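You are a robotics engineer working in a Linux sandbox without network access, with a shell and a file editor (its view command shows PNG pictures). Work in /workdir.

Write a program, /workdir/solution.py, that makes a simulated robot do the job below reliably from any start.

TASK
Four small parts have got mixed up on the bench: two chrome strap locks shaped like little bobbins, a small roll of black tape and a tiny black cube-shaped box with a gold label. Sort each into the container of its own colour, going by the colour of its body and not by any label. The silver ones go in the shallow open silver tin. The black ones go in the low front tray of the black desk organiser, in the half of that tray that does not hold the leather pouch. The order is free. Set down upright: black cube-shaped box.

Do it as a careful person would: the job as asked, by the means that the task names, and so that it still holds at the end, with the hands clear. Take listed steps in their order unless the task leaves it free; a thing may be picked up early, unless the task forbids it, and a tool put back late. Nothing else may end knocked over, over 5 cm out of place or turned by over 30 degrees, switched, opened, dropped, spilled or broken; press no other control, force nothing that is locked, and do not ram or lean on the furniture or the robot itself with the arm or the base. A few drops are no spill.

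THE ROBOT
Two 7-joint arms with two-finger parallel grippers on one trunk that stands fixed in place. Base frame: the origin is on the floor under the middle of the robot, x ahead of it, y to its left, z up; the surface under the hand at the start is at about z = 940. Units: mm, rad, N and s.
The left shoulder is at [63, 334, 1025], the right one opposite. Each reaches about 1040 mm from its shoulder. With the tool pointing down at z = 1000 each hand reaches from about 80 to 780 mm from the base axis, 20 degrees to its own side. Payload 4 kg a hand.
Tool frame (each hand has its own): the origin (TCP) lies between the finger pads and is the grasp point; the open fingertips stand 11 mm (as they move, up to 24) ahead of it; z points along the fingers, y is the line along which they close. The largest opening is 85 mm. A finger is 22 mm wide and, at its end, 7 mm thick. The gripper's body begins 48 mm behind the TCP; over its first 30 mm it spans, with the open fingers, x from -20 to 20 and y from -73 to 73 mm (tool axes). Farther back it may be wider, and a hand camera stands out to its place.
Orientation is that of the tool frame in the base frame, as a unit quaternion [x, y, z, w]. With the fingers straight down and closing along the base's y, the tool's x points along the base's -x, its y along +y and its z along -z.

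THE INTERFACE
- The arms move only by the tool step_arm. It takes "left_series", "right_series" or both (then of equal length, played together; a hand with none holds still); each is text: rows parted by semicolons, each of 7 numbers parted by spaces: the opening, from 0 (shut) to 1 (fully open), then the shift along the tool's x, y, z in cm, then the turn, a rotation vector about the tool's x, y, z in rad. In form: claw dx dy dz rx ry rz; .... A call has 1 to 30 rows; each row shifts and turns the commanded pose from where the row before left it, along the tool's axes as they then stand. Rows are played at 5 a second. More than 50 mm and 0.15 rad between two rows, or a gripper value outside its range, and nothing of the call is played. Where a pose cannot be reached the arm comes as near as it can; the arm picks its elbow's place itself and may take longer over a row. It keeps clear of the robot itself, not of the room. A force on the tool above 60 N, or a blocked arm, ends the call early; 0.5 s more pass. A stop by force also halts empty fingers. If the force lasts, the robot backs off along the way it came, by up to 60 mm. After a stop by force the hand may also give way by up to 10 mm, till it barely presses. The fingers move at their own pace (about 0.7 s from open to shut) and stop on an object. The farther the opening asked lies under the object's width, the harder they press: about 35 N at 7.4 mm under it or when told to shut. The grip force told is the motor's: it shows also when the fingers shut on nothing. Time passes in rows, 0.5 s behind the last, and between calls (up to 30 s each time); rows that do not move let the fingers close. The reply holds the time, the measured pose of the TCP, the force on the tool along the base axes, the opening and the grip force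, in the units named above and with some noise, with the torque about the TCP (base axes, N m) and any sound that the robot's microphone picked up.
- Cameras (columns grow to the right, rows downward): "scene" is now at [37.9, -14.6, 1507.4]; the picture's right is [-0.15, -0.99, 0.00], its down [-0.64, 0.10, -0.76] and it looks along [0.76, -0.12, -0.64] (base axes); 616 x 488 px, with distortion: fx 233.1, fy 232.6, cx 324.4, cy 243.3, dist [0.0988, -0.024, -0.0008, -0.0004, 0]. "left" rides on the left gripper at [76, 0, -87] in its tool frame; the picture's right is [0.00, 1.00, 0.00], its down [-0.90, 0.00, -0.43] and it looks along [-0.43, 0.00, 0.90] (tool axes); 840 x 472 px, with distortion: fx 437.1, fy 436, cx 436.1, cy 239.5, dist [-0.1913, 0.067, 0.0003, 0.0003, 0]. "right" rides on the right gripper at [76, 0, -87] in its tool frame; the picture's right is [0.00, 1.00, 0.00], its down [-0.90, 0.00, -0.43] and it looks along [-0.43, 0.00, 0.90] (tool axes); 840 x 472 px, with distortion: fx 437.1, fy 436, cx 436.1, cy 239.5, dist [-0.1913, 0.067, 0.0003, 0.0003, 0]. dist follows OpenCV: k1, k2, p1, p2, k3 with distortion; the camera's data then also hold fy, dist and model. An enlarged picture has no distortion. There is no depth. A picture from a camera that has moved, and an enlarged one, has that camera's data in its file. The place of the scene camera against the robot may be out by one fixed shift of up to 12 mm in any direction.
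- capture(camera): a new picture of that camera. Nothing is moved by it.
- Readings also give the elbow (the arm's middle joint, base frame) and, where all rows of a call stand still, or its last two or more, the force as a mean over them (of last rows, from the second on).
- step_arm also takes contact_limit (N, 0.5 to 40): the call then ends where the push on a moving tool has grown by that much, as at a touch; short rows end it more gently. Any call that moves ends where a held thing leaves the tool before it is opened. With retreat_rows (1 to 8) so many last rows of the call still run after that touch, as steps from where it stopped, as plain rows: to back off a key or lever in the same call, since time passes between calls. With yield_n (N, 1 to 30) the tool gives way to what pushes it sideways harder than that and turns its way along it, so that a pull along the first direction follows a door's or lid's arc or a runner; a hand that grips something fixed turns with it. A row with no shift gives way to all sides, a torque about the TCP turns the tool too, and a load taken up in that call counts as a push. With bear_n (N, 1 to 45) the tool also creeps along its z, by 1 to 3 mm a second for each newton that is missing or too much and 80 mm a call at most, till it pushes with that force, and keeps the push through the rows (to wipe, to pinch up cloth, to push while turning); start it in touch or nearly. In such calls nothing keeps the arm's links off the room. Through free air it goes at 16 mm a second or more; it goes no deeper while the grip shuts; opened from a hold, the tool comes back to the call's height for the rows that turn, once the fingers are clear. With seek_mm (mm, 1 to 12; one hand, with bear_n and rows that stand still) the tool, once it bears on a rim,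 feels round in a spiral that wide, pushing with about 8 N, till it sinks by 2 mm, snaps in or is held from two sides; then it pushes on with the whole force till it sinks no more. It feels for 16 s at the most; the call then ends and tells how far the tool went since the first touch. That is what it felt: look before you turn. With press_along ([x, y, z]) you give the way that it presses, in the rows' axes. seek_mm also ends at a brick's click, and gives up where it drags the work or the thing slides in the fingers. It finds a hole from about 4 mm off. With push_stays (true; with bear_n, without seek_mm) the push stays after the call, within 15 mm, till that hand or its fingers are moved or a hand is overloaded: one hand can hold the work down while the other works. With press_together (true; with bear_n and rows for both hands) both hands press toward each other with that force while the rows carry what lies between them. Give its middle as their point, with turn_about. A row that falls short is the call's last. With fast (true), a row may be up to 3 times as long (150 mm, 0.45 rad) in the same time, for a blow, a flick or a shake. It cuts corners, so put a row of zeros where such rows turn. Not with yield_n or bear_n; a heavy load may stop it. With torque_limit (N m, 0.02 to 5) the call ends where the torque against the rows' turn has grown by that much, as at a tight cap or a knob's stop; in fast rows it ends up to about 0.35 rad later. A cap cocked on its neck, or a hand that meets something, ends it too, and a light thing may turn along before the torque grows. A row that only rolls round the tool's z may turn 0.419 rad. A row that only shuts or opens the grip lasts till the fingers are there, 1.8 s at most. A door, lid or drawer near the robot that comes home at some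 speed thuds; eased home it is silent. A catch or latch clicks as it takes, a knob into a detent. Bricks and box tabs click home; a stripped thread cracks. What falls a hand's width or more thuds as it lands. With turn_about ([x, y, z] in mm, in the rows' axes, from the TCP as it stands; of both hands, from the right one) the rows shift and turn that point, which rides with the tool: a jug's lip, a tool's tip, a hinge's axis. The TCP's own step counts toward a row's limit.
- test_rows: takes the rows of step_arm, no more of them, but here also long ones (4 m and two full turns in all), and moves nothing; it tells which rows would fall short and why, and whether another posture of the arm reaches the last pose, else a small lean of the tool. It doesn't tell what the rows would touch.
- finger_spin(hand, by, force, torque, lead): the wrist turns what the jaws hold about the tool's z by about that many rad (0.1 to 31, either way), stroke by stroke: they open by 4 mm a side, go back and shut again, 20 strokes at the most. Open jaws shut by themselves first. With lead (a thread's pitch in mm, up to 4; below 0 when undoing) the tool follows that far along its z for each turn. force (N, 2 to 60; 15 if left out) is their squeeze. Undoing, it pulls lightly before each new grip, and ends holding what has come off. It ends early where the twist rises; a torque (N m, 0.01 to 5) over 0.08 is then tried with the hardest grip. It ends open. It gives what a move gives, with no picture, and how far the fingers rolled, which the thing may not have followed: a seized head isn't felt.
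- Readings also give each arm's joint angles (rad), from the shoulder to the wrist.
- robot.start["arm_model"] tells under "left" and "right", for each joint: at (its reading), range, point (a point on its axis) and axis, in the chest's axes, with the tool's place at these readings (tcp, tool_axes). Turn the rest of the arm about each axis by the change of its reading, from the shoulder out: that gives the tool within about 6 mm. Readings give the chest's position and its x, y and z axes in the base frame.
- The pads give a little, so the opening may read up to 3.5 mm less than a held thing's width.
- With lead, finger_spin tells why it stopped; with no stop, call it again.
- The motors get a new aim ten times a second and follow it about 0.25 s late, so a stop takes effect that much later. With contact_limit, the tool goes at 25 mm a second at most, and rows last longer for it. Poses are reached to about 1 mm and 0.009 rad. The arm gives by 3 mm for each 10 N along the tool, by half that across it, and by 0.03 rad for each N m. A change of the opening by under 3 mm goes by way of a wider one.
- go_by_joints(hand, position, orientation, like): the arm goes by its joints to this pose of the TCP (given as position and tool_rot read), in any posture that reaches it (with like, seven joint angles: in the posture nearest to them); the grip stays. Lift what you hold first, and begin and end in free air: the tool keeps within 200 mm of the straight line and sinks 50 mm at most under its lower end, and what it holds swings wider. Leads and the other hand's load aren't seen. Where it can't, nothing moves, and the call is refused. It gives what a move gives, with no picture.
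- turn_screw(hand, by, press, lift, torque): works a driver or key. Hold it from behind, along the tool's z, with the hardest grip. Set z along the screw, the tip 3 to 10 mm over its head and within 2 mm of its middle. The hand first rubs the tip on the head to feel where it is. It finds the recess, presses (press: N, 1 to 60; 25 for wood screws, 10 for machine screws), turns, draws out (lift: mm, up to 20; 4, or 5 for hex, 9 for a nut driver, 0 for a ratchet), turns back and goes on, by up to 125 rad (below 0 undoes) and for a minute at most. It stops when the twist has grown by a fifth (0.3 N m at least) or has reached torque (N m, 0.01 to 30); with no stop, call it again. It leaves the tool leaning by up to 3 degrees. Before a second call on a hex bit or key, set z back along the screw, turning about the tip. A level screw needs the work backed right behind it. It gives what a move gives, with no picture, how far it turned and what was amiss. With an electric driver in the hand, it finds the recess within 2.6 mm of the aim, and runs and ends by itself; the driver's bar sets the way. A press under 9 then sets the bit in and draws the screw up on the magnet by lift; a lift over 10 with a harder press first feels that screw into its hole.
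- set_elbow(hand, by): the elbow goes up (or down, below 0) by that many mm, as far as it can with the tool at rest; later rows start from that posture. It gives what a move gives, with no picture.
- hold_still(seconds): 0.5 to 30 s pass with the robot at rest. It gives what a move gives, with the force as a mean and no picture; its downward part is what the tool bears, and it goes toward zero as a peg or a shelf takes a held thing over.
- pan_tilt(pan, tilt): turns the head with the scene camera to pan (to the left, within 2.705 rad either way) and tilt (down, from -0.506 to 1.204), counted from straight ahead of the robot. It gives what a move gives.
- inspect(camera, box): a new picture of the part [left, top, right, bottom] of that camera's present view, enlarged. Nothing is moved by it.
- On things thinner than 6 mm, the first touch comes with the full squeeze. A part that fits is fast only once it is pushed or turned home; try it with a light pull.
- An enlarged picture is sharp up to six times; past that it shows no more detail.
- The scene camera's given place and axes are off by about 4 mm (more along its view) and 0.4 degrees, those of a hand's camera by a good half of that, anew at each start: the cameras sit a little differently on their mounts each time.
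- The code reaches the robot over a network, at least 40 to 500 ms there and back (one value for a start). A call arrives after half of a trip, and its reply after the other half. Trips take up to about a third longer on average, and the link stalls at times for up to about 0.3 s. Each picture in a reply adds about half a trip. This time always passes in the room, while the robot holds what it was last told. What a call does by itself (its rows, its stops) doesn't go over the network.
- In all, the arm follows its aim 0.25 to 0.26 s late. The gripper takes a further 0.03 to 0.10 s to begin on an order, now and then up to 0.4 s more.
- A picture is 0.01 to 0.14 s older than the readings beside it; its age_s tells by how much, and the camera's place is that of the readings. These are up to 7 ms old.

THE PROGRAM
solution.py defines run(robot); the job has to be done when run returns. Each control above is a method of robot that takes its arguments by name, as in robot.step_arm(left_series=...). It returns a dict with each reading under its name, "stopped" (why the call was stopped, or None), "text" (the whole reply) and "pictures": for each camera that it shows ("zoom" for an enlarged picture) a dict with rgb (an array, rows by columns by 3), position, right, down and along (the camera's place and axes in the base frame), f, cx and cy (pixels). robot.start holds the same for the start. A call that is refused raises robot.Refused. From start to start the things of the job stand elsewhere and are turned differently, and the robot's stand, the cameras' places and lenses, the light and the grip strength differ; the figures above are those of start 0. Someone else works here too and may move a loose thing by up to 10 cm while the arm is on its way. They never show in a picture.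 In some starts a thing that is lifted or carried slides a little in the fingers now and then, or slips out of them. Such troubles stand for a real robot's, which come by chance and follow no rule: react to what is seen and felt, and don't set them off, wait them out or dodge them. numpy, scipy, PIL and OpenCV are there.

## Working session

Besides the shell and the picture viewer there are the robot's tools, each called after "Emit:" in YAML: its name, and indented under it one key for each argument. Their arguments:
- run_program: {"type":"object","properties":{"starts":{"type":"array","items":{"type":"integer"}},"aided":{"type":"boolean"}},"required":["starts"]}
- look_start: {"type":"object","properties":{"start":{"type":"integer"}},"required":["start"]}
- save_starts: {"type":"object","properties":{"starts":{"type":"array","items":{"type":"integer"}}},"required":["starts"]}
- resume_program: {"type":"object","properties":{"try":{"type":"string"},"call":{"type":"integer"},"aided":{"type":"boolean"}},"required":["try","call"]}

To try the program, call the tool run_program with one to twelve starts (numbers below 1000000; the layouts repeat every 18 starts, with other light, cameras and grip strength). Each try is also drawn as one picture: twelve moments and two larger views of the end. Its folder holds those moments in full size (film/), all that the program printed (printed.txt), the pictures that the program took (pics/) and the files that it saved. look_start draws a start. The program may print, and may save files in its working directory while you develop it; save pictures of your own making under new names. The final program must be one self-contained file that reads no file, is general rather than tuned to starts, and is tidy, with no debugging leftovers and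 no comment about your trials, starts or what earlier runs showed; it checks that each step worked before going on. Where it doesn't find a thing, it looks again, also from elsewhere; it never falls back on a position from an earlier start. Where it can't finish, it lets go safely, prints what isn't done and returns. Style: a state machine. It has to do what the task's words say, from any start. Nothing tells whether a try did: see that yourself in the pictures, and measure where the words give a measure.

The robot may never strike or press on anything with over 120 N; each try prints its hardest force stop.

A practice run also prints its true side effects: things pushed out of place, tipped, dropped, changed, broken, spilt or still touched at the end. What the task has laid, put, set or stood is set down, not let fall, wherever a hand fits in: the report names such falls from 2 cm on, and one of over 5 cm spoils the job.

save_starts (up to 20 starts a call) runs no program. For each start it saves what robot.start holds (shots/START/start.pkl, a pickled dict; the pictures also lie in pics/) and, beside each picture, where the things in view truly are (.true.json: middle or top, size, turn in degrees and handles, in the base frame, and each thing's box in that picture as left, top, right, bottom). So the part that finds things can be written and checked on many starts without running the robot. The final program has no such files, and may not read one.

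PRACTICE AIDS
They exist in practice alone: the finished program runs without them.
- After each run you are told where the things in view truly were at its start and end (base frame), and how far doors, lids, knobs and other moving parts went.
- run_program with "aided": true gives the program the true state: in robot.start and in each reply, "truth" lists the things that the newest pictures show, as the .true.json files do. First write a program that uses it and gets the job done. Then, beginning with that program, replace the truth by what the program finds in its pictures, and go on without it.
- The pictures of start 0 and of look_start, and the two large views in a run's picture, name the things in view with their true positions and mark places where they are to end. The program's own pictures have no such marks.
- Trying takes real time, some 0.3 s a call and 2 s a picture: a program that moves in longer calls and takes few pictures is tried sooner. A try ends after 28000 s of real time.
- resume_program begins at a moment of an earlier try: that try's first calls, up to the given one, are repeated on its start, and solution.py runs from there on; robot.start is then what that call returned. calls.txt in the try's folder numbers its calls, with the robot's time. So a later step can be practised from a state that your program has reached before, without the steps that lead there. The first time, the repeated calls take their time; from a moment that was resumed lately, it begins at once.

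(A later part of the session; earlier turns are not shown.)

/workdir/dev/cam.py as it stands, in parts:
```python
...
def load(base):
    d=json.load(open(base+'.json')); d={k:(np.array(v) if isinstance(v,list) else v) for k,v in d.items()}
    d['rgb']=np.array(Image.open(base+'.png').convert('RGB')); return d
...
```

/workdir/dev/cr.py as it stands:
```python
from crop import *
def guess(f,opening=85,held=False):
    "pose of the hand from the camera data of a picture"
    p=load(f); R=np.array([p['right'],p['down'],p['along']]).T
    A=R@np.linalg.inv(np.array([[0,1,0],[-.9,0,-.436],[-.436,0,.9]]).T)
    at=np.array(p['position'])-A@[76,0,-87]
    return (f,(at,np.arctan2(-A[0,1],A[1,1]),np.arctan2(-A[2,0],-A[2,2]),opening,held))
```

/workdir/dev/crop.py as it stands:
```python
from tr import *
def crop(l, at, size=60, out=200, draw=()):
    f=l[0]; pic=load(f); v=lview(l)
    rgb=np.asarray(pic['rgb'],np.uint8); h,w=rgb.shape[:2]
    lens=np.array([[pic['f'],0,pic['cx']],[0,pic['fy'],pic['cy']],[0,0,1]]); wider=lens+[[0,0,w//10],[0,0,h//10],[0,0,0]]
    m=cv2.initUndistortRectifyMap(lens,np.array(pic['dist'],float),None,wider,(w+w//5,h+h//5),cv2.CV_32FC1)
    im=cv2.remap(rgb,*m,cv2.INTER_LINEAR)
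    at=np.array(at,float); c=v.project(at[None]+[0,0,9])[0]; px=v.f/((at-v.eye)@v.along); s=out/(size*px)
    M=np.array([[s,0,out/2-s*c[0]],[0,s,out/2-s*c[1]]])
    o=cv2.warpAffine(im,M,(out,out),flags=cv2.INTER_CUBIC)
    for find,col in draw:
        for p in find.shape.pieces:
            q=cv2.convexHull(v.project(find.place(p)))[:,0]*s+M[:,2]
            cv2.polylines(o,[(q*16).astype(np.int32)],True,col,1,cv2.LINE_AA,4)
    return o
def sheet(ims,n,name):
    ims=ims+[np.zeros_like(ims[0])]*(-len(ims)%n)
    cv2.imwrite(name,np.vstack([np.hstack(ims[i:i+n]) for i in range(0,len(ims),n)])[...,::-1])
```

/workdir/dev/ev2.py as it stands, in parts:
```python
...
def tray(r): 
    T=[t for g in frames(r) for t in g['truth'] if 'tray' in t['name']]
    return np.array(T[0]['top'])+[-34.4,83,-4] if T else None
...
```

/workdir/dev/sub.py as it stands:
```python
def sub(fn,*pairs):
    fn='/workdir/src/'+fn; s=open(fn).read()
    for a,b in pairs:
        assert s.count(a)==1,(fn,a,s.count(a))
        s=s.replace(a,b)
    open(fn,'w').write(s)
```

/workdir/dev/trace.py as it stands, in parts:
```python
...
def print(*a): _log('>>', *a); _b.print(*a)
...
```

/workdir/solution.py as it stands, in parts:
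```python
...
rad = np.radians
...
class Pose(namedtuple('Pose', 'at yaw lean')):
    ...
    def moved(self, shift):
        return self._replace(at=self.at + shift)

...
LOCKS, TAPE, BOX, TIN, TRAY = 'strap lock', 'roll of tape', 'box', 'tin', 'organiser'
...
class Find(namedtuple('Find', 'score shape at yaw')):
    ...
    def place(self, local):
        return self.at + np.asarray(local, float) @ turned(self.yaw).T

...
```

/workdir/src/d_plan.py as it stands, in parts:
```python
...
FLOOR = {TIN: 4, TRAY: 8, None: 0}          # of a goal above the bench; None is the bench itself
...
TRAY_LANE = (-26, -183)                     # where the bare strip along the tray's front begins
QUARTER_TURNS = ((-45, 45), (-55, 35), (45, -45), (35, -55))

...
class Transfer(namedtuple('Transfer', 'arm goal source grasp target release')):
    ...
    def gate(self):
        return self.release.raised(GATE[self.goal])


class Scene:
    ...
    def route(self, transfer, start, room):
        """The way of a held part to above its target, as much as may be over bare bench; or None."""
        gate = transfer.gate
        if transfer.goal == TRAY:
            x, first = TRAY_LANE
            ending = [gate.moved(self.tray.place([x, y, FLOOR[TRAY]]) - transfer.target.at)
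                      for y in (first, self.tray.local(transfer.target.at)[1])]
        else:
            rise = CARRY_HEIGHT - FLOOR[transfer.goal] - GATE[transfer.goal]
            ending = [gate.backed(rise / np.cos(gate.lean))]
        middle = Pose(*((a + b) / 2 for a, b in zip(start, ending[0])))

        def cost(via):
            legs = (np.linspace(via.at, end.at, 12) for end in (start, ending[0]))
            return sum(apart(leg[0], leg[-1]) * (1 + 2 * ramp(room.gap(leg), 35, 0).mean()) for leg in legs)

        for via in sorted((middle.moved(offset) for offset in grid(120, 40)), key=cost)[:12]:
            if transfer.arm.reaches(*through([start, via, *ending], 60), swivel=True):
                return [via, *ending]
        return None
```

Emit:
run_program:
  starts: [155,156,157,158,159,160,161,162,163,164]

```text
start 155: the program ran to its end; ended at 147 s after 79 calls; force stops 0; side effects: none; picture: runs/030_start155/film.png
truly, at the start (base frame, mm): chrome strap lock middle [577.0, -47.0, 952.0], turned 122.0 degrees; pick tin middle [658.0, -55.0, 950.0], turned 63.0 degrees; chrome strap lock middle [271.0, -205.0, 952.0], turned 16.0 degrees; roll of black tape middle [260.0, -92.0, 949.0], turned -12.0 degrees; organiser front tray top [766.0, 260.0, 944.0], turned 0.0 degrees; black shim box middle [470.0, -220.0, 959.0], turned 0.0 degrees; seventh string fine tuner middle [368.0, 138.0, 1011.0], turned to -0.0 degrees (shut -900.0, open 900.0); sixth string fine tuner middle [378.0, 137.0, 1010.0], turned to -0.0 degrees (shut -900.0, open 900.0); fifth string fine tuner middle [389.0, 136.0, 1010.0], turned to -0.0 degrees (shut -900.0, open 900.0); fourth string fine tuner middle [399.0, 135.0, 1010.0],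 turned to -0.0 degrees (shut -900.0, open 900.0); third string fine tuner middle [410.0, 134.0, 1010.0], turned to -0.0 degrees (shut -900.0, open 900.0); second string fine tuner middle [420.0, 132.0, 1010.0], turned to -0.0 degrees (shut -900.0, open 900.0); first string fine tuner middle [431.0, 131.0, 1011.0], turned to -0.0 degrees (shut -900.0, open 900.0); floating bridge middle [401.0, 157.0, 1002.0], turned to 0.0 degrees (shut 0.0, open 11.0); black shim box lid middle [470.0, -220.0, 981.0], turned 0.0 degrees; tremolo arm middle [506.0, 172.0, 1040.0], turned to 0.1 degrees (shut 0.0, open -100.0)
truly, at the end (base frame, mm): chrome strap lock middle [649.0, -70.0, 956.0], turned 122.0 degrees; pick tin middle [658.0, -55.0, 950.0], turned 63.0 degrees; chrome strap lock middle [665.0, -39.0, 956.0], turned 15.0 degrees; roll of black tape middle [765.0, 298.0, 957.0], turned -9.0 degrees; organiser front tray top [766.0, 260.0, 944.0], turned 0.0 degrees; black shim box middle [766.0, 239.0, 967.0], turned 0.0 degrees; high e string middle [453.0, 491.0, 1055.0], slid to -0.0 (shut 0.0, open 3.0); high b string middle [444.0, 492.0, 1055.0], slid to -0.0 (shut 0.0, open 3.0); electric guitar middle [427.0, 546.0, 1024.0], turned -4.0 degrees; third string middle [436.0, 493.0, 1055.0], slid to -0.0 (shut 0.0, open 3.0); fourth string middle [427.0, 493.0, 1055.0], slid to -0.0 (shut 0.0, open 3.0); tremolo arm middle [506.0, 172.0, 1040.0], turned to 0.1 degrees (shut 0.0, open -100.0); fifth string middle [418.0, 494.0, 1055.0], slid to -0.0 (shut 0.0, open 3.0); low e string middle [410.0, 494.0, 1055.0], slid to -0.0 (shut 0.0, open 3.0); low b string middle [401.0, 495.0, 1055.0], slid to -0.0 (shut 0.0, open 3.0); pickup switch middle [513.0, 192.0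, 1014.0], turned to 30.0 degrees (shut -30.0, open 30.0)
truly, parts that move: seventh string fine tuner turns from -900 (shut) to 900 (open) degrees: -0 at the start, -0 to -0 on the way, -0 at the end; sixth string fine tuner turns from -900 (shut) to 900 (open) degrees: -0 at the start, -0 to -0 on the way, -0 at the end; fifth string fine tuner turns from -900 (shut) to 900 (open) degrees: -0 at the start, -0 to -0 on the way, -0 at the end; fourth string fine tuner turns from -900 (shut) to 900 (open) degrees: -0 at the start, -0 to -0 on the way, -0 at the end; third string fine tuner turns from -900 (shut) to 900 (open) degrees: -0 at the start, -0 to -0 on the way, -0 at the end; second string fine tuner turns from -900 (shut) to 900 (open) degrees: -0 at the start, -0 to -0 on the way, -0 at the end; first string fine tuner turns from -900 (shut) to 900 (open) degrees: -0 at the start, -0 to -0 on the way, -0 at the end; floating bridge turns from 0 (shut) to 11 (open) degrees: 0 at the start, 0 to 0 on the way, 0 at the end
All four parts are in their containers.

start 156: the program ran to its end; ended at 148 s after 80 calls; force stops 0; side effects: none; picture: runs/030_start156/film.png
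truly, at the start (base frame, mm): chrome strap lock middle [302.0, -96.0, 952.0], turned 20.0 degrees; pick tin middle [699.0, -64.0, 950.0], turned 11.0 degrees; chrome strap lock middle [366.0, -86.0, 952.0], turned 25.0 degrees; roll of black tape middle [300.0, -181.0, 949.0], turned -89.0 degrees; black shim box middle [520.0, -220.0, 959.0], turned 0.0 degrees; seventh string fine tuner middle [418.0, 138.0, 1011.0], turned to -0.0 degrees (shut -900.0, open 900.0); sixth string fine tuner middle [428.0, 137.0, 1010.0], turned to -0.0 degrees (shut -900.0, open 900.0); fifth string fine tuner middle [439.0, 136.0, 1010.0], turned to -0.0 degrees (shut -900.0, open 900.0); fourth string fine tuner middle [449.0, 135.0, 1010.0], turned to -0.0 degrees (shut -900.0, open 900.0); third string fine tuner middle [460.0, 134.0, 1010.0], turned to -0.0 degrees (shut -900.0, open 900.0); floating bridge middle [451.0, 157.0, 1002.0], turned to 0.0 degrees (shut 0.0, open 11.0); second string fine tuner middle [470.0, 132.0, 1010.0], turned to -0.0 degrees (shut -900.0, open 900.0); first string fine tuner middle [481.0, 131.0, 1011.0], turned to -0.0 degrees (shut -900.0, open 900.0); black shim box lid middle [520.0, -220.0, 981.0], turned 0.0 degrees; strap button middle [443.0, 58.0, 966.0], turned to -0.0 degrees (shut 0.0, open 360.0); strap button screw middle [443.0, 56.0, 965.0], turned to 0.0 degrees (shut 0.0, open 720.0)
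truly, at the end (base frame, mm): chrome strap lock middle [682.0, -67.0, 956.0], turned 36.0 degrees; pick tin middle [699.0, -64.0, 950.0], turned 11.0 degrees; chrome strap lock middle [716.0, -59.0, 956.0], turned 25.0 degrees; roll of black tape middle [813.0, 296.0, 957.0], turned -89.0 degrees; organiser front tray top [816.0, 260.0, 944.0], turned 0.0 degrees; black shim box middle [814.0, 238.0, 967.0], turned -1.0 degrees; electric guitar middle [477.0, 546.0, 1024.0], turned -4.0 degrees; high b string middle [494.0, 492.0, 1055.0], slid to -0.0 (shut 0.0, open 3.0); third string middle [486.0, 493.0, 1055.0], slid to -0.0 (shut 0.0, open 3.0); high e string middle [503.0, 491.0, 1055.0], slid to -0.0 (shut 0.0, open 3.0); fourth string middle [477.0, 493.0, 1055.0], slid to -0.0 (shut 0.0, open 3.0); fifth string middle [468.0, 494.0, 1055.0], slid to -0.0 (shut 0.0, open 3.0); low e string middle [460.0, 494.0, 1055.0], slid to -0.0 (shut 0.0, open 3.0); low b string middle [451.0, 495.0, 1055.0], slid to -0.0 (shut 0.0, open 3.0); tremolo arm middle [556.0, 172.0, 1040.0], turned to 0.1 degrees (shut 0.0, open -100.0); guitar volume knob middle [535.0, 164.0, 1009.0], turned to 0.0 degrees (shut 0.0, open 300.0)
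truly, parts that move: seventh string fine tuner turns from -900 (shut) to 900 (open) degrees: -0 at the start, -0 to -0 on the way, -0 at the end; sixth string fine tuner turns from -900 (shut) to 900 (open) degrees: -0 at the start, -0 to -0 on the way, -0 at the end; fifth string fine tuner turns from -900 (shut) to 900 (open) degrees: -0 at the start, -0 to -0 on the way, -0 at the end; fourth string fine tuner turns from -900 (shut) to 900 (open) degrees: -0 at the start, -0 to -0 on the way, -0 at the end; third string fine tuner turns from -900 (shut) to 900 (open) degrees: -0 at the start, -0 to -0 on the way, -0 at the end; floating bridge turns from 0 (shut) to 11 (open) degrees: 0 at the start, 0 to 0 on the way, 0 at the end; second string fine tuner turns from -900 (shut) to 900 (open) degrees: -0 at the start, -0 to -0 on the way, -0 at the end; first string fine tuner turns from -900 (shut) to 900 (open) degrees: -0 at the start, -0 to -0 on the way, -0 at the end
All four parts are in their containers.

start 157: the program ran to its end; ended at 210 s after 105 calls; force stops 0; side effects: none; picture: runs/030_start157/film.png
truly, at the start (base frame, mm): chrome strap lock middle [508.0, 34.0, 952.0], turned 116.0 degrees; pick tin middle [692.0, -1.0, 950.0], turned -42.0 degrees; chrome strap lock middle [430.0, -177.0, 952.0], turned -104.0 degrees; roll of black tape middle [318.0, -187.0, 949.0], turned -64.0 degrees; organiser front tray top [766.0, 310.0, 944.0], turned 0.0 degrees; black shim box middle [470.0, -170.0, 959.0], turned 0.0 degrees; seventh string fine tuner middle [368.0, 188.0, 1011.0], turned to -0.0 degrees (shut -900.0, open 900.0); sixth string fine tuner middle [378.0, 187.0, 1010.0], turned to -0.0 degrees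 (shut -900.0, open 900.0); fifth string fine tuner middle [389.0, 186.0, 1010.0], turned to -0.0 degrees (shut -900.0, open 900.0); fourth string fine tuner middle [399.0, 185.0, 1010.0], turned to -0.0 degrees (shut -900.0, open 900.0); third string fine tuner middle [410.0, 184.0, 1010.0], turned to -0.0 degrees (shut -900.0, open 900.0); second string fine tuner middle [420.0, 182.0, 1010.0], turned to -0.0 degrees (shut -900.0, open 900.0); first string fine tuner middle [431.0, 181.0, 1011.0], turned to -0.0 degrees (shut -900.0, open 900.0); floating bridge middle [401.0, 207.0, 1002.0], turned to 0.0 degrees (shut 0.0, open 11.0); black shim box lid middle [470.0, -170.0, 981.0], turned 0.0 degrees; strap button middle [393.0, 108.0, 966.0], turned to -0.0 degrees (shut 0.0, open 360.0)
truly, at the end (base frame, mm): chrome strap lock middle [703.0, -13.0, 956.0], turned 176.0 degrees; pick tin middle [692.0, -1.0, 950.0], turned -42.0 degrees; chrome strap lock middle [678.0, 8.0, 956.0], turned -119.0 degrees; roll of black tape middle [766.0, 349.0, 957.0], turned -64.0 degrees; organiser front tray top [766.0, 310.0, 944.0], turned 0.0 degrees; black shim box middle [764.0, 290.0, 967.0], turned 0.0 degrees; tremolo arm middle [506.0, 222.0, 1040.0], turned to 0.1 degrees (shut 0.0, open -100.0); pickup switch middle [513.0, 242.0, 1014.0], turned to 30.0 degrees (shut -30.0, open 30.0); electric guitar middle [427.0, 596.0, 1024.0], turned -4.0 degrees; guitar volume knob middle [485.0, 214.0, 1009.0], turned to 0.0 degrees (shut 0.0, open 300.0); floating bridge middle [401.0, 207.0, 1002.0], turned to 0.0 degrees (shut 0.0, open 11.0); high e string middle [453.0, 541.0, 1055.0], slid to -0.0 (shut 0.0, open 3.0); high b string middle [444.0, 542.0, 1055.0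], slid to -0.0 (shut 0.0, open 3.0); third string middle [436.0, 543.0, 1055.0], slid to -0.0 (shut 0.0, open 3.0); fourth string middle [427.0, 543.0, 1055.0], slid to -0.0 (shut 0.0, open 3.0); guitar tone knob middle [519.0, 168.0, 1004.0], turned to 300.0 degrees (shut 0.0, open 300.0)
truly, parts that move: seventh string fine tuner turns from -900 (shut) to 900 (open) degrees: -0 at the start, -0 to -0 on the way, -0 at the end; sixth string fine tuner turns from -900 (shut) to 900 (open) degrees: -0 at the start, -0 to -0 on the way, -0 at the end; fifth string fine tuner turns from -900 (shut) to 900 (open) degrees: -0 at the start, -0 to -0 on the way, -0 at the end; fourth string fine tuner turns from -900 (shut) to 900 (open) degrees: -0 at the start, -0 to -0 on the way, -0 at the end; third string fine tuner turns from -900 (shut) to 900 (open) degrees: -0 at the start, -0 to -0 on the way, -0 at the end; second string fine tuner turns from -900 (shut) to 900 (open) degrees: -0 at the start, -0 to -0 on the way, -0 at the end; first string fine tuner turns from -900 (shut) to 900 (open) degrees: -0 at the start, -0 to -0 on the way, -0 at the end; floating bridge turns from 0 (shut) to 11 (open) degrees: 0 at the start, 0 to 0 on the way, 0 at the end
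Setback in CARRY: there is no way within reach
All four parts are in their containers.

start 158: the program ran to its end; ended at 150 s after 78 calls; force stops 0; side effects: none; picture: runs/030_start158/film.png
truly, at the start (base frame, mm): chrome strap lock middle [403.0, -239.0, 952.0], turned -163.0 degrees; pick tin middle [663.0, -77.0, 950.0], turned 0.0 degrees; chrome strap lock middle [195.0, -139.0, 952.0], turned -59.0 degrees; roll of black tape middle [373.0, -96.0, 949.0], turned -141.0 degrees; organiser front tray top [766.0, 260.0, 944.0], turned 0.0 degrees; black shim box middle [470.0, -220.0, 959.0], turned 0.0 degrees; seventh string fine tuner middle [368.0, 138.0, 1011.0], turned to -0.0 degrees (shut -900.0, open 900.0); sixth string fine tuner middle [378.0, 137.0, 1010.0], turned to -0.0 degrees (shut -900.0, open 900.0); fifth string fine tuner middle [389.0, 136.0, 1010.0], turned to -0.0 degrees (shut -900.0, open 900.0); fourth string fine tuner middle [399.0, 135.0, 1010.0], turned to -0.0 degrees (shut -900.0, open 900.0); third string fine tuner middle [410.0, 134.0, 1010.0], turned to -0.0 degrees (shut -900.0, open 900.0); second string fine tuner middle [420.0, 132.0, 1010.0], turned to -0.0 degrees (shut -900.0, open 900.0); first string fine tuner middle [431.0, 131.0, 1011.0], turned to -0.0 degrees (shut -900.0, open 900.0); floating bridge middle [401.0, 157.0, 1002.0], turned to 0.0 degrees (shut 0.0, open 11.0); strap button middle [393.0, 58.0, 966.0], turned to -0.0 degrees (shut 0.0, open 360.0); tremolo arm middle [506.0, 172.0, 1040.0], turned to 0.1 degrees (shut 0.0, open -100.0)
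truly, at the end (base frame, mm): chrome strap lock middle [679.0, -77.0, 956.0], turned -163.0 degrees; pick tin middle [663.0, -77.0, 950.0], turned 0.0 degrees; chrome strap lock middle [643.0, -76.0, 956.0], turned -58.0 degrees; roll of black tape middle [767.0, 300.0, 957.0], turned -141.0 degrees; organiser front tray top [766.0, 260.0, 944.0], turned 0.0 degrees; black shim box middle [765.0, 240.0, 967.0], turned 0.0 degrees; high e string middle [453.0, 491.0, 1055.0], slid to -0.0 (shut 0.0, open 3.0); electric guitar middle [427.0, 546.0, 1024.0], turned -4.0 degrees; high b string middle [444.0, 492.0, 1055.0], slid to -0.0 (shut 0.0, open 3.0); third string middle [436.0, 493.0, 1055.0], slid to -0.0 (shut 0.0, open 3.0); tremolo arm middle [506.0, 172.0, 1040.0], turned to 0.1 degrees (shut 0.0, open -100.0); fourth string middle [427.0, 493.0, 1055.0], slid to -0.0 (shut 0.0, open 3.0); fifth string middle [418.0, 494.0, 1055.0], slid to -0.0 (shut 0.0, open 3.0); low e string middle [410.0, 494.0, 1055.0], slid to -0.0 (shut 0.0, open 3.0); low b string middle [401.0, 495.0, 1055.0], slid to -0.0 (shut 0.0, open 3.0); pickup switch middle [513.0, 192.0, 1014.0], turned to 30.0 degrees (shut -30.0, open 30.0)
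truly, parts that move: seventh string fine tuner turns from -900 (shut) to 900 (open) degrees: -0 at the start, -0 to -0 on the way, -0 at the end; sixth string fine tuner turns from -900 (shut) to 900 (open) degrees: -0 at the start, -0 to -0 on the way, -0 at the end; fifth string fine tuner turns from -900 (shut) to 900 (open) degrees: -0 at the start, -0 to -0 on the way, -0 at the end; fourth string fine tuner turns from -900 (shut) to 900 (open) degrees: -0 at the start, -0 to -0 on the way, -0 at the end; third string fine tuner turns from -900 (shut) to 900 (open) degrees: -0 at the start, -0 to -0 on the way, -0 at the end; second string fine tuner turns from -900 (shut) to 900 (open) degrees: -0 at the start, -0 to -0 on the way, -0 at the end; first string fine tuner turns from -900 (shut) to 900 (open) degrees: -0 at the start, -0 to -0 on the way, -0 at the end; floating bridge turns from 0 (shut) to 11 (open) degrees: 0 at the start, 0 to 0 on the way, 0 at the end
All four parts are in their containers.

start 159: the program ran to its end; ended at 169 s after 79 calls; force stops 0; side effects: none; picture: runs/030_start159/film.png
truly, at the start (base frame, mm): chrome strap lock middle [439.0, -156.0, 952.0], turned 11.0 degrees; pick tin middle [818.0, -269.0, 950.0], turned 103.0 degrees; chrome strap lock middle [471.0, -299.0, 952.0], turned -176.0 degrees; roll of black tape middle [355.0, -359.0, 949.0], turned 20.0 degrees; organiser front tray top [816.0, 210.0, 944.0], turned 0.0 degrees; black shim box middle [520.0, -270.0, 959.0], turned 0.0 degrees; fourth string fine tuner middle [449.0, 85.0, 1010.0], turned to -0.0 degrees (shut -900.0, open 900.0); second string fine tuner middle [470.0, 82.0, 1010.0], turned to -0.0 degrees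 (shut -900.0, open 900.0); third string fine tuner middle [460.0, 84.0, 1010.0], turned to -0.0 degrees (shut -900.0, open 900.0); first string fine tuner middle [481.0, 81.0, 1011.0], turned to -0.0 degrees (shut -900.0, open 900.0); fifth string fine tuner middle [439.0, 86.0, 1010.0], turned to -0.0 degrees (shut -900.0, open 900.0); sixth string fine tuner middle [428.0, 87.0, 1010.0], turned to -0.0 degrees (shut -900.0, open 900.0); seventh string fine tuner middle [418.0, 88.0, 1011.0], turned to -0.0 degrees (shut -900.0, open 900.0); floating bridge middle [451.0, 107.0, 1002.0], turned to 0.0 degrees (shut 0.0, open 11.0); tremolo arm middle [556.0, 122.0, 1040.0], turned to 0.1 degrees (shut 0.0, open -100.0); guitar volume knob middle [535.0, 114.0, 1009.0], turned to 0.0 degrees (shut 0.0, open 300.0)
truly, at the end (base frame, mm): chrome strap lock middle [812.0, -254.0, 956.0], turned 16.0 degrees; pick tin middle [818.0, -269.0, 950.0], turned 103.0 degrees; chrome strap lock middle [819.0, -289.0, 956.0], turned 153.0 degrees; roll of black tape middle [813.0, 242.0, 957.0], turned 49.0 degrees; organiser front tray top [816.0, 210.0, 944.0], turned 0.0 degrees; black shim box middle [815.0, 184.0, 967.0], turned 0.0 degrees; third string middle [486.0, 443.0, 1055.0], slid to -0.0 (shut 0.0, open 3.0); high b string middle [494.0, 442.0, 1055.0], slid to -0.0 (shut 0.0, open 3.0); fourth string middle [477.0, 443.0, 1055.0], slid to -0.0 (shut 0.0, open 3.0); high e string middle [503.0, 441.0, 1055.0], slid to -0.0 (shut 0.0, open 3.0); fifth string middle [468.0, 444.0, 1055.0], slid to -0.0 (shut 0.0, open 3.0); low e string middle [460.0, 444.0, 1055.0], slid to -0.0 (shut 0.0, open 3.0); low b string middle [451.0, 445.0, 1055.0], slid to -0.0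 (shut 0.0, open 3.0); electric guitar middle [477.0, 496.0, 1024.0], turned -4.0 degrees; rubber work mat middle [494.0, 341.0, 941.0], turned 0.0 degrees; tremolo arm middle [555.0, 124.0, 1041.0], turned to 1.7 degrees (shut 0.0, open -100.0)
truly, parts that move: fourth string fine tuner turns from -900 (shut) to 900 (open) degrees: -0 at the start, -0 to -0 on the way, -0 at the end; second string fine tuner turns from -900 (shut) to 900 (open) degrees: -0 at the start, -0 to -0 on the way, -0 at the end; third string fine tuner turns from -900 (shut) to 900 (open) degrees: -0 at the start, -0 to -0 on the way, -0 at the end; first string fine tuner turns from -900 (shut) to 900 (open) degrees: -0 at the start, -0 to -0 on the way, -0 at the end; fifth string fine tuner turns from -900 (shut) to 900 (open) degrees: -0 at the start, -0 to -0 on the way, -0 at the end; sixth string fine tuner turns from -900 (shut) to 900 (open) degrees: -0 at the start, -0 to -0 on the way, -0 at the end; seventh string fine tuner turns from -900 (shut) to 900 (open) degrees: -0 at the start, -0 to -0 on the way, -0 at the end; floating bridge turns from 0 (shut) to 11 (open) degrees: 0 at the start, 0 to 0 on the way, 0 at the end
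All four parts are in their containers.

start 160: the program ran to its end; ended at 151 s after 80 calls; force stops 0; side effects: none; picture: runs/030_start160/film.png
truly, at the start (base frame, mm): chrome strap lock middle [346.0, -187.0, 952.0], turned 35.0 degrees; pick tin middle [828.0, -145.0, 950.0], turned -82.0 degrees; chrome strap lock middle [388.0, -321.0, 952.0], turned 41.0 degrees; roll of black tape middle [298.0, -110.0, 949.0], turned -92.0 degrees; black shim box middle [520.0, -220.0, 959.0], turned 0.0 degrees; seventh string fine tuner middle [418.0, 138.0, 1011.0], turned to -0.0 degrees (shut -900.0, open 900.0); sixth string fine tuner middle [428.0, 137.0, 1010.0], turned to -0.0 degrees (shut -900.0, open 900.0); fifth string fine tuner middle [439.0, 136.0, 1010.0], turned to -0.0 degrees (shut -900.0, open 900.0); fourth string fine tuner middle [449.0, 135.0, 1010.0], turned to -0.0 degrees (shut -900.0, open 900.0); third string fine tuner middle [460.0, 134.0, 1010.0], turned to -0.0 degrees (shut -900.0, open 900.0); second string fine tuner middle [470.0, 132.0, 1010.0], turned to -0.0 degrees (shut -900.0, open 900.0); first string fine tuner middle [481.0, 131.0, 1011.0], turned to -0.0 degrees (shut -900.0, open 900.0); floating bridge middle [451.0, 157.0, 1002.0], turned to 0.0 degrees (shut 0.0, open 11.0); strap button middle [443.0, 58.0, 966.0], turned to -0.0 degrees (shut 0.0, open 360.0); strap button screw middle [443.0, 56.0, 965.0], turned to 0.0 degrees (shut 0.0, open 720.0); pale green cloth middle [342.0, 41.0, 949.0], its own corners [[354.0, 79.0, 945.0], [390.0, 48.0, 965.0], [334.0, -10.0, 943.0], [290.0, 36.0, 946.0]], 98% lying open
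truly, at the end (base frame, mm): chrome strap lock middle [827.0, -163.0, 956.0], turned 35.0 degrees; pick tin middle [828.0, -145.0, 950.0], turned -82.0 degrees; chrome strap lock middle [825.0, -129.0, 956.0], turned 56.0 degrees; roll of black tape middle [815.0, 298.0, 957.0], turned -122.0 degrees; organiser front tray top [816.0, 260.0, 944.0], turned 0.0 degrees; black shim box middle [816.0, 239.0, 967.0], turned 1.0 degrees; electric guitar middle [477.0, 546.0, 1024.0], turned -4.0 degrees; high b string middle [494.0, 492.0, 1055.0], slid to -0.0 (shut 0.0, open 3.0); third string middle [486.0, 493.0, 1055.0], slid to -0.0 (shut 0.0, open 3.0); high e string middle [503.0, 491.0, 1055.0], slid to -0.0 (shut 0.0, open 3.0); fourth string middle [477.0, 493.0, 1055.0], slid to -0.0 (shut 0.0, open 3.0); fifth string middle [468.0, 494.0, 1055.0], slid to -0.0 (shut 0.0, open 3.0); low e string middle [460.0, 494.0, 1055.0], slid to -0.0 (shut 0.0, open 3.0); low b string middle [451.0, 495.0, 1055.0], slid to -0.0 (shut 0.0, open 3.0); tremolo arm middle [556.0, 172.0, 1040.0], turned to 0.1 degrees (shut 0.0, open -100.0); pickup switch middle [563.0, 192.0, 1014.0], turned to 30.0 degrees (shut -30.0, open 30.0)
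truly, parts that move: seventh string fine tuner turns from -900 (shut) to 900 (open) degrees: -0 at the start, -0 to -0 on the way, -0 at the end; sixth string fine tuner turns from -900 (shut) to 900 (open) degrees: -0 at the start, -0 to -0 on the way, -0 at the end; fifth string fine tuner turns from -900 (shut) to 900 (open) degrees: -0 at the start, -0 to -0 on the way, -0 at the end; fourth string fine tuner turns from -900 (shut) to 900 (open) degrees: -0 at the start, -0 to -0 on the way, -0 at the end; third string fine tuner turns from -900 (shut) to 900 (open) degrees: -0 at the start, -0 to -0 on the way, -0 at the end; second string fine tuner turns from -900 (shut) to 900 (open) degrees: -0 at the start, -0 to -0 on the way, -0 at the end; first string fine tuner turns from -900 (shut) to 900 (open) degrees: -0 at the start, -0 to -0 on the way, -0 at the end; floating bridge turns from 0 (shut) to 11 (open) degrees: 0 at the start, 0 to 0 on the way, 0 at the end
All four parts are in their containers.

start 161: the program ran to its end; ended at 169 s after 92 calls; force stops 0; side effects: none; picture: runs/030_start161/film.png
truly, at the start (base frame, mm): chrome strap lock middle [547.0, -207.0, 952.0], turned 13.0 degrees; pick tin middle [652.0, -50.0, 950.0], turned -26.0 degrees; chrome strap lock middle [333.0, -340.0, 952.0], turned -168.0 degrees; roll of black tape middle [343.0, -202.0, 949.0], turned -48.0 degrees; organiser front tray top [766.0, 260.0, 944.0], turned 0.0 degrees; black shim box middle [470.0, -220.0, 959.0], turned 0.0 degrees; seventh string fine tuner middle [368.0, 138.0, 1011.0], turned to -0.0 degrees (shut -900.0, open 900.0); sixth string fine tuner middle [378.0, 137.0, 1010.0], turned to -0.0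 degrees (shut -900.0, open 900.0); fifth string fine tuner middle [389.0, 136.0, 1010.0], turned to -0.0 degrees (shut -900.0, open 900.0); fourth string fine tuner middle [399.0, 135.0, 1010.0], turned to -0.0 degrees (shut -900.0, open 900.0); third string fine tuner middle [410.0, 134.0, 1010.0], turned to -0.0 degrees (shut -900.0, open 900.0); second string fine tuner middle [420.0, 132.0, 1010.0], turned to -0.0 degrees (shut -900.0, open 900.0); first string fine tuner middle [431.0, 131.0, 1011.0], turned to -0.0 degrees (shut -900.0, open 900.0); floating bridge middle [401.0, 157.0, 1002.0], turned to 0.0 degrees (shut 0.0, open 11.0); strap button middle [393.0, 58.0, 966.0], turned to -0.0 degrees (shut 0.0, open 360.0); tremolo arm middle [506.0, 172.0, 1040.0], turned to 0.1 degrees (shut 0.0, open -100.0)
truly, at the end (base frame, mm): chrome strap lock middle [637.0, -41.0, 956.0], turned 75.0 degrees; pick tin middle [652.0, -50.0, 950.0], turned -26.0 degrees; chrome strap lock middle [668.0, -55.0, 956.0], turned -167.0 degrees; roll of black tape middle [765.0, 299.0, 957.0], turned -46.0 degrees; organiser front tray top [766.0, 260.0, 944.0], turned 0.0 degrees; black shim box middle [765.0, 241.0, 967.0], turned 0.0 degrees; high e string middle [453.0, 491.0, 1055.0], slid to -0.0 (shut 0.0, open 3.0); high b string middle [444.0, 492.0, 1055.0], slid to -0.0 (shut 0.0, open 3.0); electric guitar middle [427.0, 546.0, 1024.0], turned -4.0 degrees; third string middle [436.0, 493.0, 1055.0], slid to -0.0 (shut 0.0, open 3.0); fourth string middle [427.0, 493.0, 1055.0], slid to -0.0 (shut 0.0, open 3.0); fifth string middle [418.0, 494.0, 1055.0], slid to -0.0 (shut 0.0, open 3.0); tremolo arm middle [506.0, 172.0, 1040.0], turned to 0.1 degrees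 (shut 0.0, open -100.0); low e string middle [410.0, 494.0, 1055.0], slid to -0.0 (shut 0.0, open 3.0); low b string middle [401.0, 495.0, 1055.0], slid to -0.0 (shut 0.0, open 3.0); pickup switch middle [513.0, 192.0, 1014.0], turned to 30.0 degrees (shut -30.0, open 30.0)
truly, parts that move: seventh string fine tuner turns from -900 (shut) to 900 (open) degrees: -0 at the start, -0 to -0 on the way, -0 at the end; sixth string fine tuner turns from -900 (shut) to 900 (open) degrees: -0 at the start, -0 to -0 on the way, -0 at the end; fifth string fine tuner turns from -900 (shut) to 900 (open) degrees: -0 at the start, -0 to -0 on the way, -0 at the end; fourth string fine tuner turns from -900 (shut) to 900 (open) degrees: -0 at the start, -0 to -0 on the way, -0 at the end; third string fine tuner turns from -900 (shut) to 900 (open) degrees: -0 at the start, -0 to -0 on the way, -0 at the end; second string fine tuner turns from -900 (shut) to 900 (open) degrees: -0 at the start, -0 to -0 on the way, -0 at the end; first string fine tuner turns from -900 (shut) to 900 (open) degrees: -0 at the start, -0 to -0 on the way, -0 at the end; floating bridge turns from 0 (shut) to 11 (open) degrees: 0 at the start, 0 to 0 on the way, 0 at the end
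The strap lock is not where it was seen.
All four parts are in their containers.

start 162: the program ran to its end; ended at 156 s after 80 calls; force stops 0; side effects: none; picture: runs/030_start162/film.png
truly, at the start (base frame, mm): chrome strap lock middle [302.0, -126.0, 952.0], turned -149.0 degrees; pick tin middle [558.0, -22.0, 950.0], turned -1.0 degrees; chrome strap lock middle [427.0, -81.0, 952.0], turned 67.0 degrees; roll of black tape middle [317.0, -263.0, 949.0], turned 43.0 degrees; organiser front tray top [766.0, 260.0, 944.0], turned 0.0 degrees; black shim box middle [470.0, -220.0, 959.0], turned 0.0 degrees; seventh string fine tuner middle [368.0, 138.0, 1011.0], turned to -0.0 degrees (shut -900.0, open 900.0); sixth string fine tuner middle [378.0, 137.0, 1010.0], turned to -0.0 degrees (shut -900.0, open 900.0); fifth string fine tuner middle [389.0, 136.0, 1010.0], turned to -0.0 degrees (shut -900.0, open 900.0); fourth string fine tuner middle [399.0, 135.0, 1010.0], turned to -0.0 degrees (shut -900.0, open 900.0); third string fine tuner middle [410.0, 134.0, 1010.0], turned to -0.0 degrees (shut -900.0, open 900.0); second string fine tuner middle [420.0, 132.0, 1010.0], turned to -0.0 degrees (shut -900.0, open 900.0); first string fine tuner middle [431.0, 131.0, 1011.0], turned to -0.0 degrees (shut -900.0, open 900.0); floating bridge middle [401.0, 157.0, 1002.0], turned to 0.0 degrees (shut 0.0, open 11.0); strap button middle [393.0, 58.0, 966.0], turned to -0.0 degrees (shut 0.0, open 360.0); strap button screw middle [393.0, 56.0, 965.0], turned to 0.0 degrees (shut 0.0, open 720.0)
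truly, at the end (base frame, mm): chrome strap lock middle [575.0, -20.0, 956.0], turned -148.0 degrees; pick tin middle [558.0, -22.0, 950.0], turned -1.0 degrees; chrome strap lock middle [541.0, -21.0, 956.0], turned 67.0 degrees; roll of black tape middle [762.0, 296.0, 957.0], turned 43.0 degrees; organiser front tray top [766.0, 260.0, 944.0], turned 0.0 degrees; black shim box middle [764.0, 239.0, 967.0], turned 0.0 degrees; high e string middle [453.0, 491.0, 1055.0], slid to -0.0 (shut 0.0, open 3.0); high b string middle [444.0, 492.0, 1055.0], slid to -0.0 (shut 0.0, open 3.0); electric guitar middle [427.0, 546.0, 1024.0], turned -4.0 degrees; third string middle [436.0, 493.0, 1055.0], slid to -0.0 (shut 0.0, open 3.0); fourth string middle [427.0, 493.0, 1055.0], slid to -0.0 (shut 0.0, open 3.0); fifth string middle [418.0, 494.0, 1055.0], slid to -0.0 (shut 0.0, open 3.0); tremolo arm middle [506.0, 172.0, 1040.0], turned to 0.1 degrees (shut 0.0, open -100.0); low e string middle [410.0, 494.0, 1055.0], slid to -0.0 (shut 0.0, open 3.0); low b string middle [401.0, 495.0, 1055.0], slid to -0.0 (shut 0.0, open 3.0); guitar volume knob middle [485.0, 164.0, 1009.0], turned to 0.0 degrees (shut 0.0, open 300.0)
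truly, parts that move: seventh string fine tuner turns from -900 (shut) to 900 (open) degrees: -0 at the start, -0 to -0 on the way, -0 at the end; sixth string fine tuner turns from -900 (shut) to 900 (open) degrees: -0 at the start, -0 to -0 on the way, -0 at the end; fifth string fine tuner turns from -900 (shut) to 900 (open) degrees: -0 at the start, -0 to -0 on the way, -0 at the end; fourth string fine tuner turns from -900 (shut) to 900 (open) degrees: -0 at the start, -0 to -0 on the way, -0 at the end; third string fine tuner turns from -900 (shut) to 900 (open) degrees: -0 at the start, -0 to -0 on the way, -0 at the end; second string fine tuner turns from -900 (shut) to 900 (open) degrees: -0 at the start, -0 to -0 on the way, -0 at the end; first string fine tuner turns from -900 (shut) to 900 (open) degrees: -0 at the start, -0 to -0 on the way, -0 at the end; floating bridge turns from 0 (shut) to 11 (open) degrees: 0 at the start, 0 to 0 on the way, 0 at the end
All four parts are in their containers.

start 163: the program ran to its end; ended at 140 s after 80 calls; force stops 0; side effects: none; picture: runs/030_start163/film.png
truly, at the start (base frame, mm): chrome strap lock middle [261.0, -125.0, 952.0], turned -92.0 degrees; pick tin middle [521.0, -92.0, 950.0], turned 169.0 degrees; chrome strap lock middle [190.0, -331.0, 952.0], turned 22.0 degrees; roll of black tape middle [332.0, -137.0, 949.0], turned 100.0 degrees; organiser front tray top [716.0, 210.0, 944.0], turned 0.0 degrees; black shim box middle [420.0, -270.0, 959.0], turned 0.0 degrees; first string fine tuner middle [381.0, 81.0, 1011.0], turned to -0.0 degrees (shut -900.0, open 900.0); second string fine tuner middle [370.0, 82.0, 1010.0], turned to -0.0 degrees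 (shut -900.0, open 900.0); third string fine tuner middle [360.0, 84.0, 1010.0], turned to -0.0 degrees (shut -900.0, open 900.0); fourth string fine tuner middle [349.0, 85.0, 1010.0], turned to -0.0 degrees (shut -900.0, open 900.0); fifth string fine tuner middle [339.0, 86.0, 1010.0], turned to -0.0 degrees (shut -900.0, open 900.0); tremolo arm middle [456.0, 122.0, 1040.0], turned to 0.1 degrees (shut 0.0, open -100.0); sixth string fine tuner middle [328.0, 87.0, 1010.0], turned to -0.0 degrees (shut -900.0, open 900.0); seventh string fine tuner middle [318.0, 88.0, 1011.0], turned to -0.0 degrees (shut -900.0, open 900.0); floating bridge middle [351.0, 107.0, 1002.0], turned to 0.0 degrees (shut 0.0, open 11.0); guitar volume knob middle [435.0, 114.0, 1009.0], turned to 0.0 degrees (shut 0.0, open 300.0)
truly, at the end (base frame, mm): chrome strap lock middle [505.0, -91.0, 956.0], turned -91.0 degrees; pick tin middle [521.0, -92.0, 950.0], turned 169.0 degrees; chrome strap lock middle [539.0, -95.0, 956.0], turned 22.0 degrees; roll of black tape middle [716.0, 249.0, 957.0], turned 100.0 degrees; organiser front tray top [716.0, 210.0, 944.0], turned 0.0 degrees; black shim box middle [716.0, 191.0, 967.0], turned 1.0 degrees; high e string middle [403.0, 441.0, 1055.0], slid to -0.0 (shut 0.0, open 3.0); high b string middle [394.0, 442.0, 1055.0], slid to -0.0 (shut 0.0, open 3.0); third string middle [386.0, 443.0, 1055.0], slid to -0.0 (shut 0.0, open 3.0); fourth string middle [377.0, 443.0, 1055.0], slid to -0.0 (shut 0.0, open 3.0); fifth string middle [368.0, 444.0, 1055.0], slid to -0.0 (shut 0.0, open 3.0); low e string middle [360.0, 444.0, 1055.0], slid to -0.0 (shut 0.0, open 3.0); low b string middle [351.0, 445.0, 1055.0], slid to -0.0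 (shut 0.0, open 3.0); electric guitar middle [377.0, 496.0, 1024.0], turned -4.0 degrees; tremolo arm middle [456.0, 122.0, 1040.0], turned to 0.1 degrees (shut 0.0, open -100.0); yellow polishing cloth middle [574.0, 380.0, 952.0], its own corners [[538.0, 528.0, 946.0], [539.0, 231.0, 945.0], [595.0, 256.0, 961.0], [623.0, 534.0, 946.0]], 80% lying open
truly, parts that move: first string fine tuner turns from -900 (shut) to 900 (open) degrees: -0 at the start, -0 to -0 on the way, -0 at the end; second string fine tuner turns from -900 (shut) to 900 (open) degrees: -0 at the start, -0 to -0 on the way, -0 at the end; third string fine tuner turns from -900 (shut) to 900 (open) degrees: -0 at the start, -0 to -0 on the way, -0 at the end; fourth string fine tuner turns from -900 (shut) to 900 (open) degrees: -0 at the start, -0 to -0 on the way, -0 at the end; fifth string fine tuner turns from -900 (shut) to 900 (open) degrees: -0 at the start, -0 to -0 on the way, -0 at the end; tremolo arm turns from 0 (shut) to -100 (open) degrees: 0.1 at the start, 0.1 to 0.1 on the way, 0.1 at the end; sixth string fine tuner turns from -900 (shut) to 900 (open) degrees: -0 at the start, -0 to -0 on the way, -0 at the end; seventh string fine tuner turns from -900 (shut) to 900 (open) degrees: -0 at the start, -0 to -0 on the way, -0 at the end
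All four parts are in their containers.

start 164: the program ran to its end; ended at 144 s after 78 calls; force stops 0; side effects: none; picture: runs/030_start164/film.png
truly, at the start (base frame, mm): chrome strap lock middle [344.0, -217.0, 952.0], turned 41.0 degrees; pick tin middle [711.0, -129.0, 950.0], turned -175.0 degrees; chrome strap lock middle [336.0, -294.0, 952.0], turned -134.0 degrees; roll of black tape middle [274.0, -268.0, 949.0], turned 111.0 degrees; organiser front tray top [766.0, 210.0, 944.0], turned 0.0 degrees; black shim box middle [470.0, -270.0, 959.0], turned 0.0 degrees; tremolo arm middle [506.0, 122.0, 1040.0], turned to 0.1 degrees (shut 0.0, open -100.0); first string fine tuner middle [431.0, 81.0, 1011.0], turned to -0.0 degrees (shut -900.0, open 900.0); second string fine tuner middle [420.0, 82.0, 1010.0], turned to -0.0 degrees (shut -900.0, open 900.0); third string fine tuner middle [410.0, 84.0, 1010.0], turned to -0.0 degrees (shut -900.0, open 900.0); fourth string fine tuner middle [399.0, 85.0, 1010.0], turned to -0.0 degrees (shut -900.0, open 900.0); guitar volume knob middle [485.0, 114.0, 1009.0], turned to 0.0 degrees (shut 0.0, open 300.0); fifth string fine tuner middle [389.0, 86.0, 1010.0], turned to -0.0 degrees (shut -900.0, open 900.0); guitar tone knob middle [519.0, 68.0, 1004.0], turned to 300.0 degrees (shut 0.0, open 300.0); sixth string fine tuner middle [378.0, 87.0, 1010.0], turned to -0.0 degrees (shut -900.0, open 900.0); floating bridge middle [401.0, 107.0, 1002.0], turned to 0.0 degrees (shut 0.0, open 11.0)
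truly, at the end (base frame, mm): chrome strap lock middle [696.0, -130.0, 956.0], turned 42.0 degrees; pick tin middle [711.0, -129.0, 950.0], turned -175.0 degrees; chrome strap lock middle [730.0, -128.0, 956.0], turned -74.0 degrees; roll of black tape middle [765.0, 248.0, 957.0], turned 111.0 degrees; organiser front tray top [766.0, 210.0, 944.0], turned 0.0 degrees; black shim box middle [767.0, 191.0, 967.0], turned 0.0 degrees; high e string middle [453.0, 441.0, 1055.0], slid to -0.0 (shut 0.0, open 3.0); high b string middle [444.0, 442.0, 1055.0], slid to -0.0 (shut 0.0, open 3.0); third string middle [436.0, 443.0, 1055.0], slid to -0.0 (shut 0.0, open 3.0); fourth string middle [427.0, 443.0, 1055.0], slid to -0.0 (shut 0.0, open 3.0); fifth string middle [418.0, 444.0, 1055.0], slid to -0.0 (shut 0.0, open 3.0); low e string middle [410.0, 444.0, 1055.0], slid to -0.0 (shut 0.0, open 3.0); low b string middle [401.0, 445.0, 1055.0], slid to -0.0 (shut 0.0, open 3.0); electric guitar middle [427.0, 496.0, 1024.0], turned -4.0 degrees; tremolo arm middle [506.0, 122.0, 1040.0], turned to 0.1 degrees (shut 0.0, open -100.0); rubber work mat middle [444.0, 341.0, 941.0], turned 0.0 degrees
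truly, parts that move: tremolo arm turns from 0 (shut) to -100 (open) degrees: 0.1 at the start, 0.1 to 0.1 on the way, 0.1 at the end; first string fine tuner turns from -900 (shut) to 900 (open) degrees: -0 at the start, -0 to -0 on the way, -0 at the end; second string fine tuner turns from -900 (shut) to 900 (open) degrees: -0 at the start, -0 to -0 on the way, -0 at the end; third string fine tuner turns from -900 (shut) to 900 (open) degrees: -0 at the start, -0 to -0 on the way, -0 at the end; fourth string fine tuner turns from -900 (shut) to 900 (open) degrees: -0 at the start, -0 to -0 on the way, -0 at the end; guitar volume knob turns from 0 (shut) to 300 (open) degrees: 0 at the start, 0 to 0 on the way, 0 at the end; fifth string fine tuner turns from -900 (shut) to 900 (open) degrees: -0 at the start, -0 to -0 on the way, -0 at the end; guitar tone knob turns from 0 (shut) to 300 (open) degrees: 300 at the start, 300 to 300 on the way, 300 at the end
All four parts are in their containers.
```

```bash
cd /workdir; grep -l tremolo shots/*/pics/*.true.json | head -1 | xargs python3 -c "
import json,sys
d=json.load(open(sys.argv[1])); d=d if isinstance(d,list) else d.get('things',d)
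for t in d:
    if 'tremolo' in str(t) or 'front tray' in str(t): print(t)
"; grep -rh "tremolo" shots/15/pics/*.true.json | head -c 600; echo; python3 - <<'E'
import sys; sys.path.insert(0,'/workdir/dev')
from cr import *
import glob
for f in sorted(glob.glob('/workdir/runs/030_start159/pics/*.png'))[3:]:
    _,(at,y,l,_,_)=guess(f[:-4]); print('  ',f[-13:],at.round(),np.degrees([y,l]).round())
E
sed -n 48,80p runs/030_start159/calls.txt | tr '\n' ';'; ls runs/030_start159/film; ls runs | grep 024; grep -h -A1 "^CARRY" runs/02[67]_start12[3]/log.txt | cut -c1-120
```

```text
{'name': 'organiser front tray', 'top': [766.0, 260.0, 944.0], 'size': [56.0, 130.0], 'yaw': 0.0}
{'name': 'tremolo arm', 'centre': [506.0, 172.0, 1040.0], 'handles': [[560.0, 197.0, 1057.0]], 'moves': 'turns', 'axis': [-0.01, -0.13, 0.99], 'pivot': [443.0, 156.0, 998.0], 'now': 0.1, 'shut_open': [0.0, -100.0], 'box': [482, 302, 577, 505]}
{"time_s": 0.0, "things": [{"name": "chrome strap lock", "centre": [439.0, -156.0, 952.0], "size": [18.0, 18.0, 24.0], "yaw": 11.0, "tilt": 0, "foot_top_z": [940.0, 964.0], "box": [159, 114, 195, 142]}, {"name": "pick tin", "centre": [818.0, -269.0, 950.0], "size": [85.0, 60.0, 20.0], "yaw": 103.0, "tilt": 0, "foot_top_z": [940.0, 960.0], "box": [210, 471, 223, 489]}, {"name": "chrome strap lock", "centre": [471.0, -299.0, 952.0], "size": [18.0, 18.0, 24.0], "yaw": -176.0, "tilt": 0, "foot_top_z": [940.0, 964.0], "box": [0, 164, 45, 190]}, {"name": "roll of black tape", "centre": [355.0, -359.
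   /002_left.png [ 479.  330. 1220.] [15. 15.]
   /005_left.png [ 743.  257. 1103.] [-0. 15.]
   009_right.png [ 269. -230. 1169.] [ 0. -8.]
   011_right.png [ 420. -199. 1199.] [-0. -1.]
   013_right.png [ 559. -150. 1178.] [-0.  4.]
   016_right.png [ 639. -170. 1149.] [-0. 16.]
   019_right.png [ 402. -141. 1041.] [-30.  24.]
   021_right.png [ 418. -149. 1000.] [-30.  24.]
   028_right.png [ 792. -243. 1031.] [-30.  23.]
   030_right.png [ 802. -249. 1002.] [-30.  23.]
   037_right.png [ 785. -238. 1049.] [-30.  24.]
   040_right.png [ 418. -291. 1036.] [-15.  32.]
   042_right.png [ 441. -293.  998.] [-15.  32.]
   049_right.png [ 797. -266. 1031.] [-45.  32.]
   051_right.png [ 810. -281. 1001.] [-45.  32.]
   058_right.png [ 788. -257. 1053.] [-46.  31.]
   /064_left.png [ 330. -348. 1034.] [-30.  19.]
   /066_left.png [ 342. -354.  990.] [-30.  19.]
   /080_left.png [ 793.  241. 1075.] [-0. 20.]
   /083_left.png [ 475. -274. 1035.] [ 2. 30.]
   /085_left.png [ 500. -273.  999.] [-1. 30.]
   /097_left.png [ 778.  187. 1089.] [-1. 30.]
48 97.3 s step_arm;49 101.5 s go_by_joints;50 106.0 s step_arm;51 106.3 s capture;52 108.0 s step_arm;53 108.3 s capture;54 111.0 s step_arm;55 112.1 s step_arm;56 113.5 s step_arm;57 115.3 s step_arm;58 121.7 s step_arm;59 127.0 s step_arm;60 129.7 s step_arm;61 131.0 s step_arm;62 132.5 s step_arm;63 133.9 s step_arm;64 134.3 s capture;65 139.1 s step_arm;66 139.4 s capture;67 141.1 s step_arm;68 141.4 s capture;69 143.9 s step_arm;70 145.3 s step_arm;71 147.3 s step_arm;72 152.5 s step_arm;73 157.7 s step_arm;74 160.3 s step_arm;75 161.4 s step_arm;76 163.1 s step_arm;77 164.8 s step_arm;78 165.1 s capture;79 168.4 s step_arm;00_0s.png
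01_15s.png
02_41s.png
03_53s.png
04_69s.png
05_81s.png
06_89s.png
07_106s.png
08_122s.png
09_139s.png
10_158s.png
11_169s.png
024_start0
024_start10
024_start14
024_start16
024_start3
024_start7
CARRY
    move right t=67.1 goal [ 801 -242 1034] y-30 l24 at [ 800 -241 1035] y-30 l24 w 11.5 g 26.4 F [0.3, 0.8, 0.3] q [0.2
--
CARRY
    move right t=91.0 goal [ 803 -284 1034] y-15 l24 at [ 802 -283 1033] y-15 l24 w 12.2 g 28.2 F [0.3, -0.7, 0.0] q [ 0
--
CARRY
    move left t=125.4 goal [ 755  248 1032] y-0 l20 at [ 756  247 1030] y-0 l20 w 49.1 g 32.3 F [-0.4, 0.0, -0.4] q [-0.
--
CARRY
    move left t=152.1 goal [ 750  192 1037] y-0 l30 at [ 749  193 1036] y-1 l30 w 32.1 g 33.1 F [0.1, -0.3, 0.0] q [-0.0
```

```bash
cd /workdir; cp solution.py /tmp/solution_030.py; cd dev; python3 - <<'E'
from sub import sub
sub('d_plan.py',
("""QUARTER_TURNS =""","""LANE_LEAN = rad(20)                         # at most, so that the hand's camera passes high over the guitar
QUARTER_TURNS ="""),
("""            x, first = TRAY_LANE
            ending = [gate.moved(self.tray.place([x, y, FLOOR[TRAY]]) - transfer.target.at)
""","""            x, first = TRAY_LANE
            steep = gate._replace(lean=min(gate.lean, LANE_LEAN))
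            ending = [steep.moved(self.tray.place([x, y, FLOOR[TRAY]]) - transfer.target.at)
"""))
E
cd ..; printf '\nTRAY_LANE = (-36, -183)\nLANE_LEAN = rad(40)\n' > /tmp/t1.py; printf '\nTRAY_LANE = (-36, -183)\n' > /tmp/t2.py; dev/mk.sh dev/trace.py /tmp/t1.py
```

```text
1362 solution.py
```

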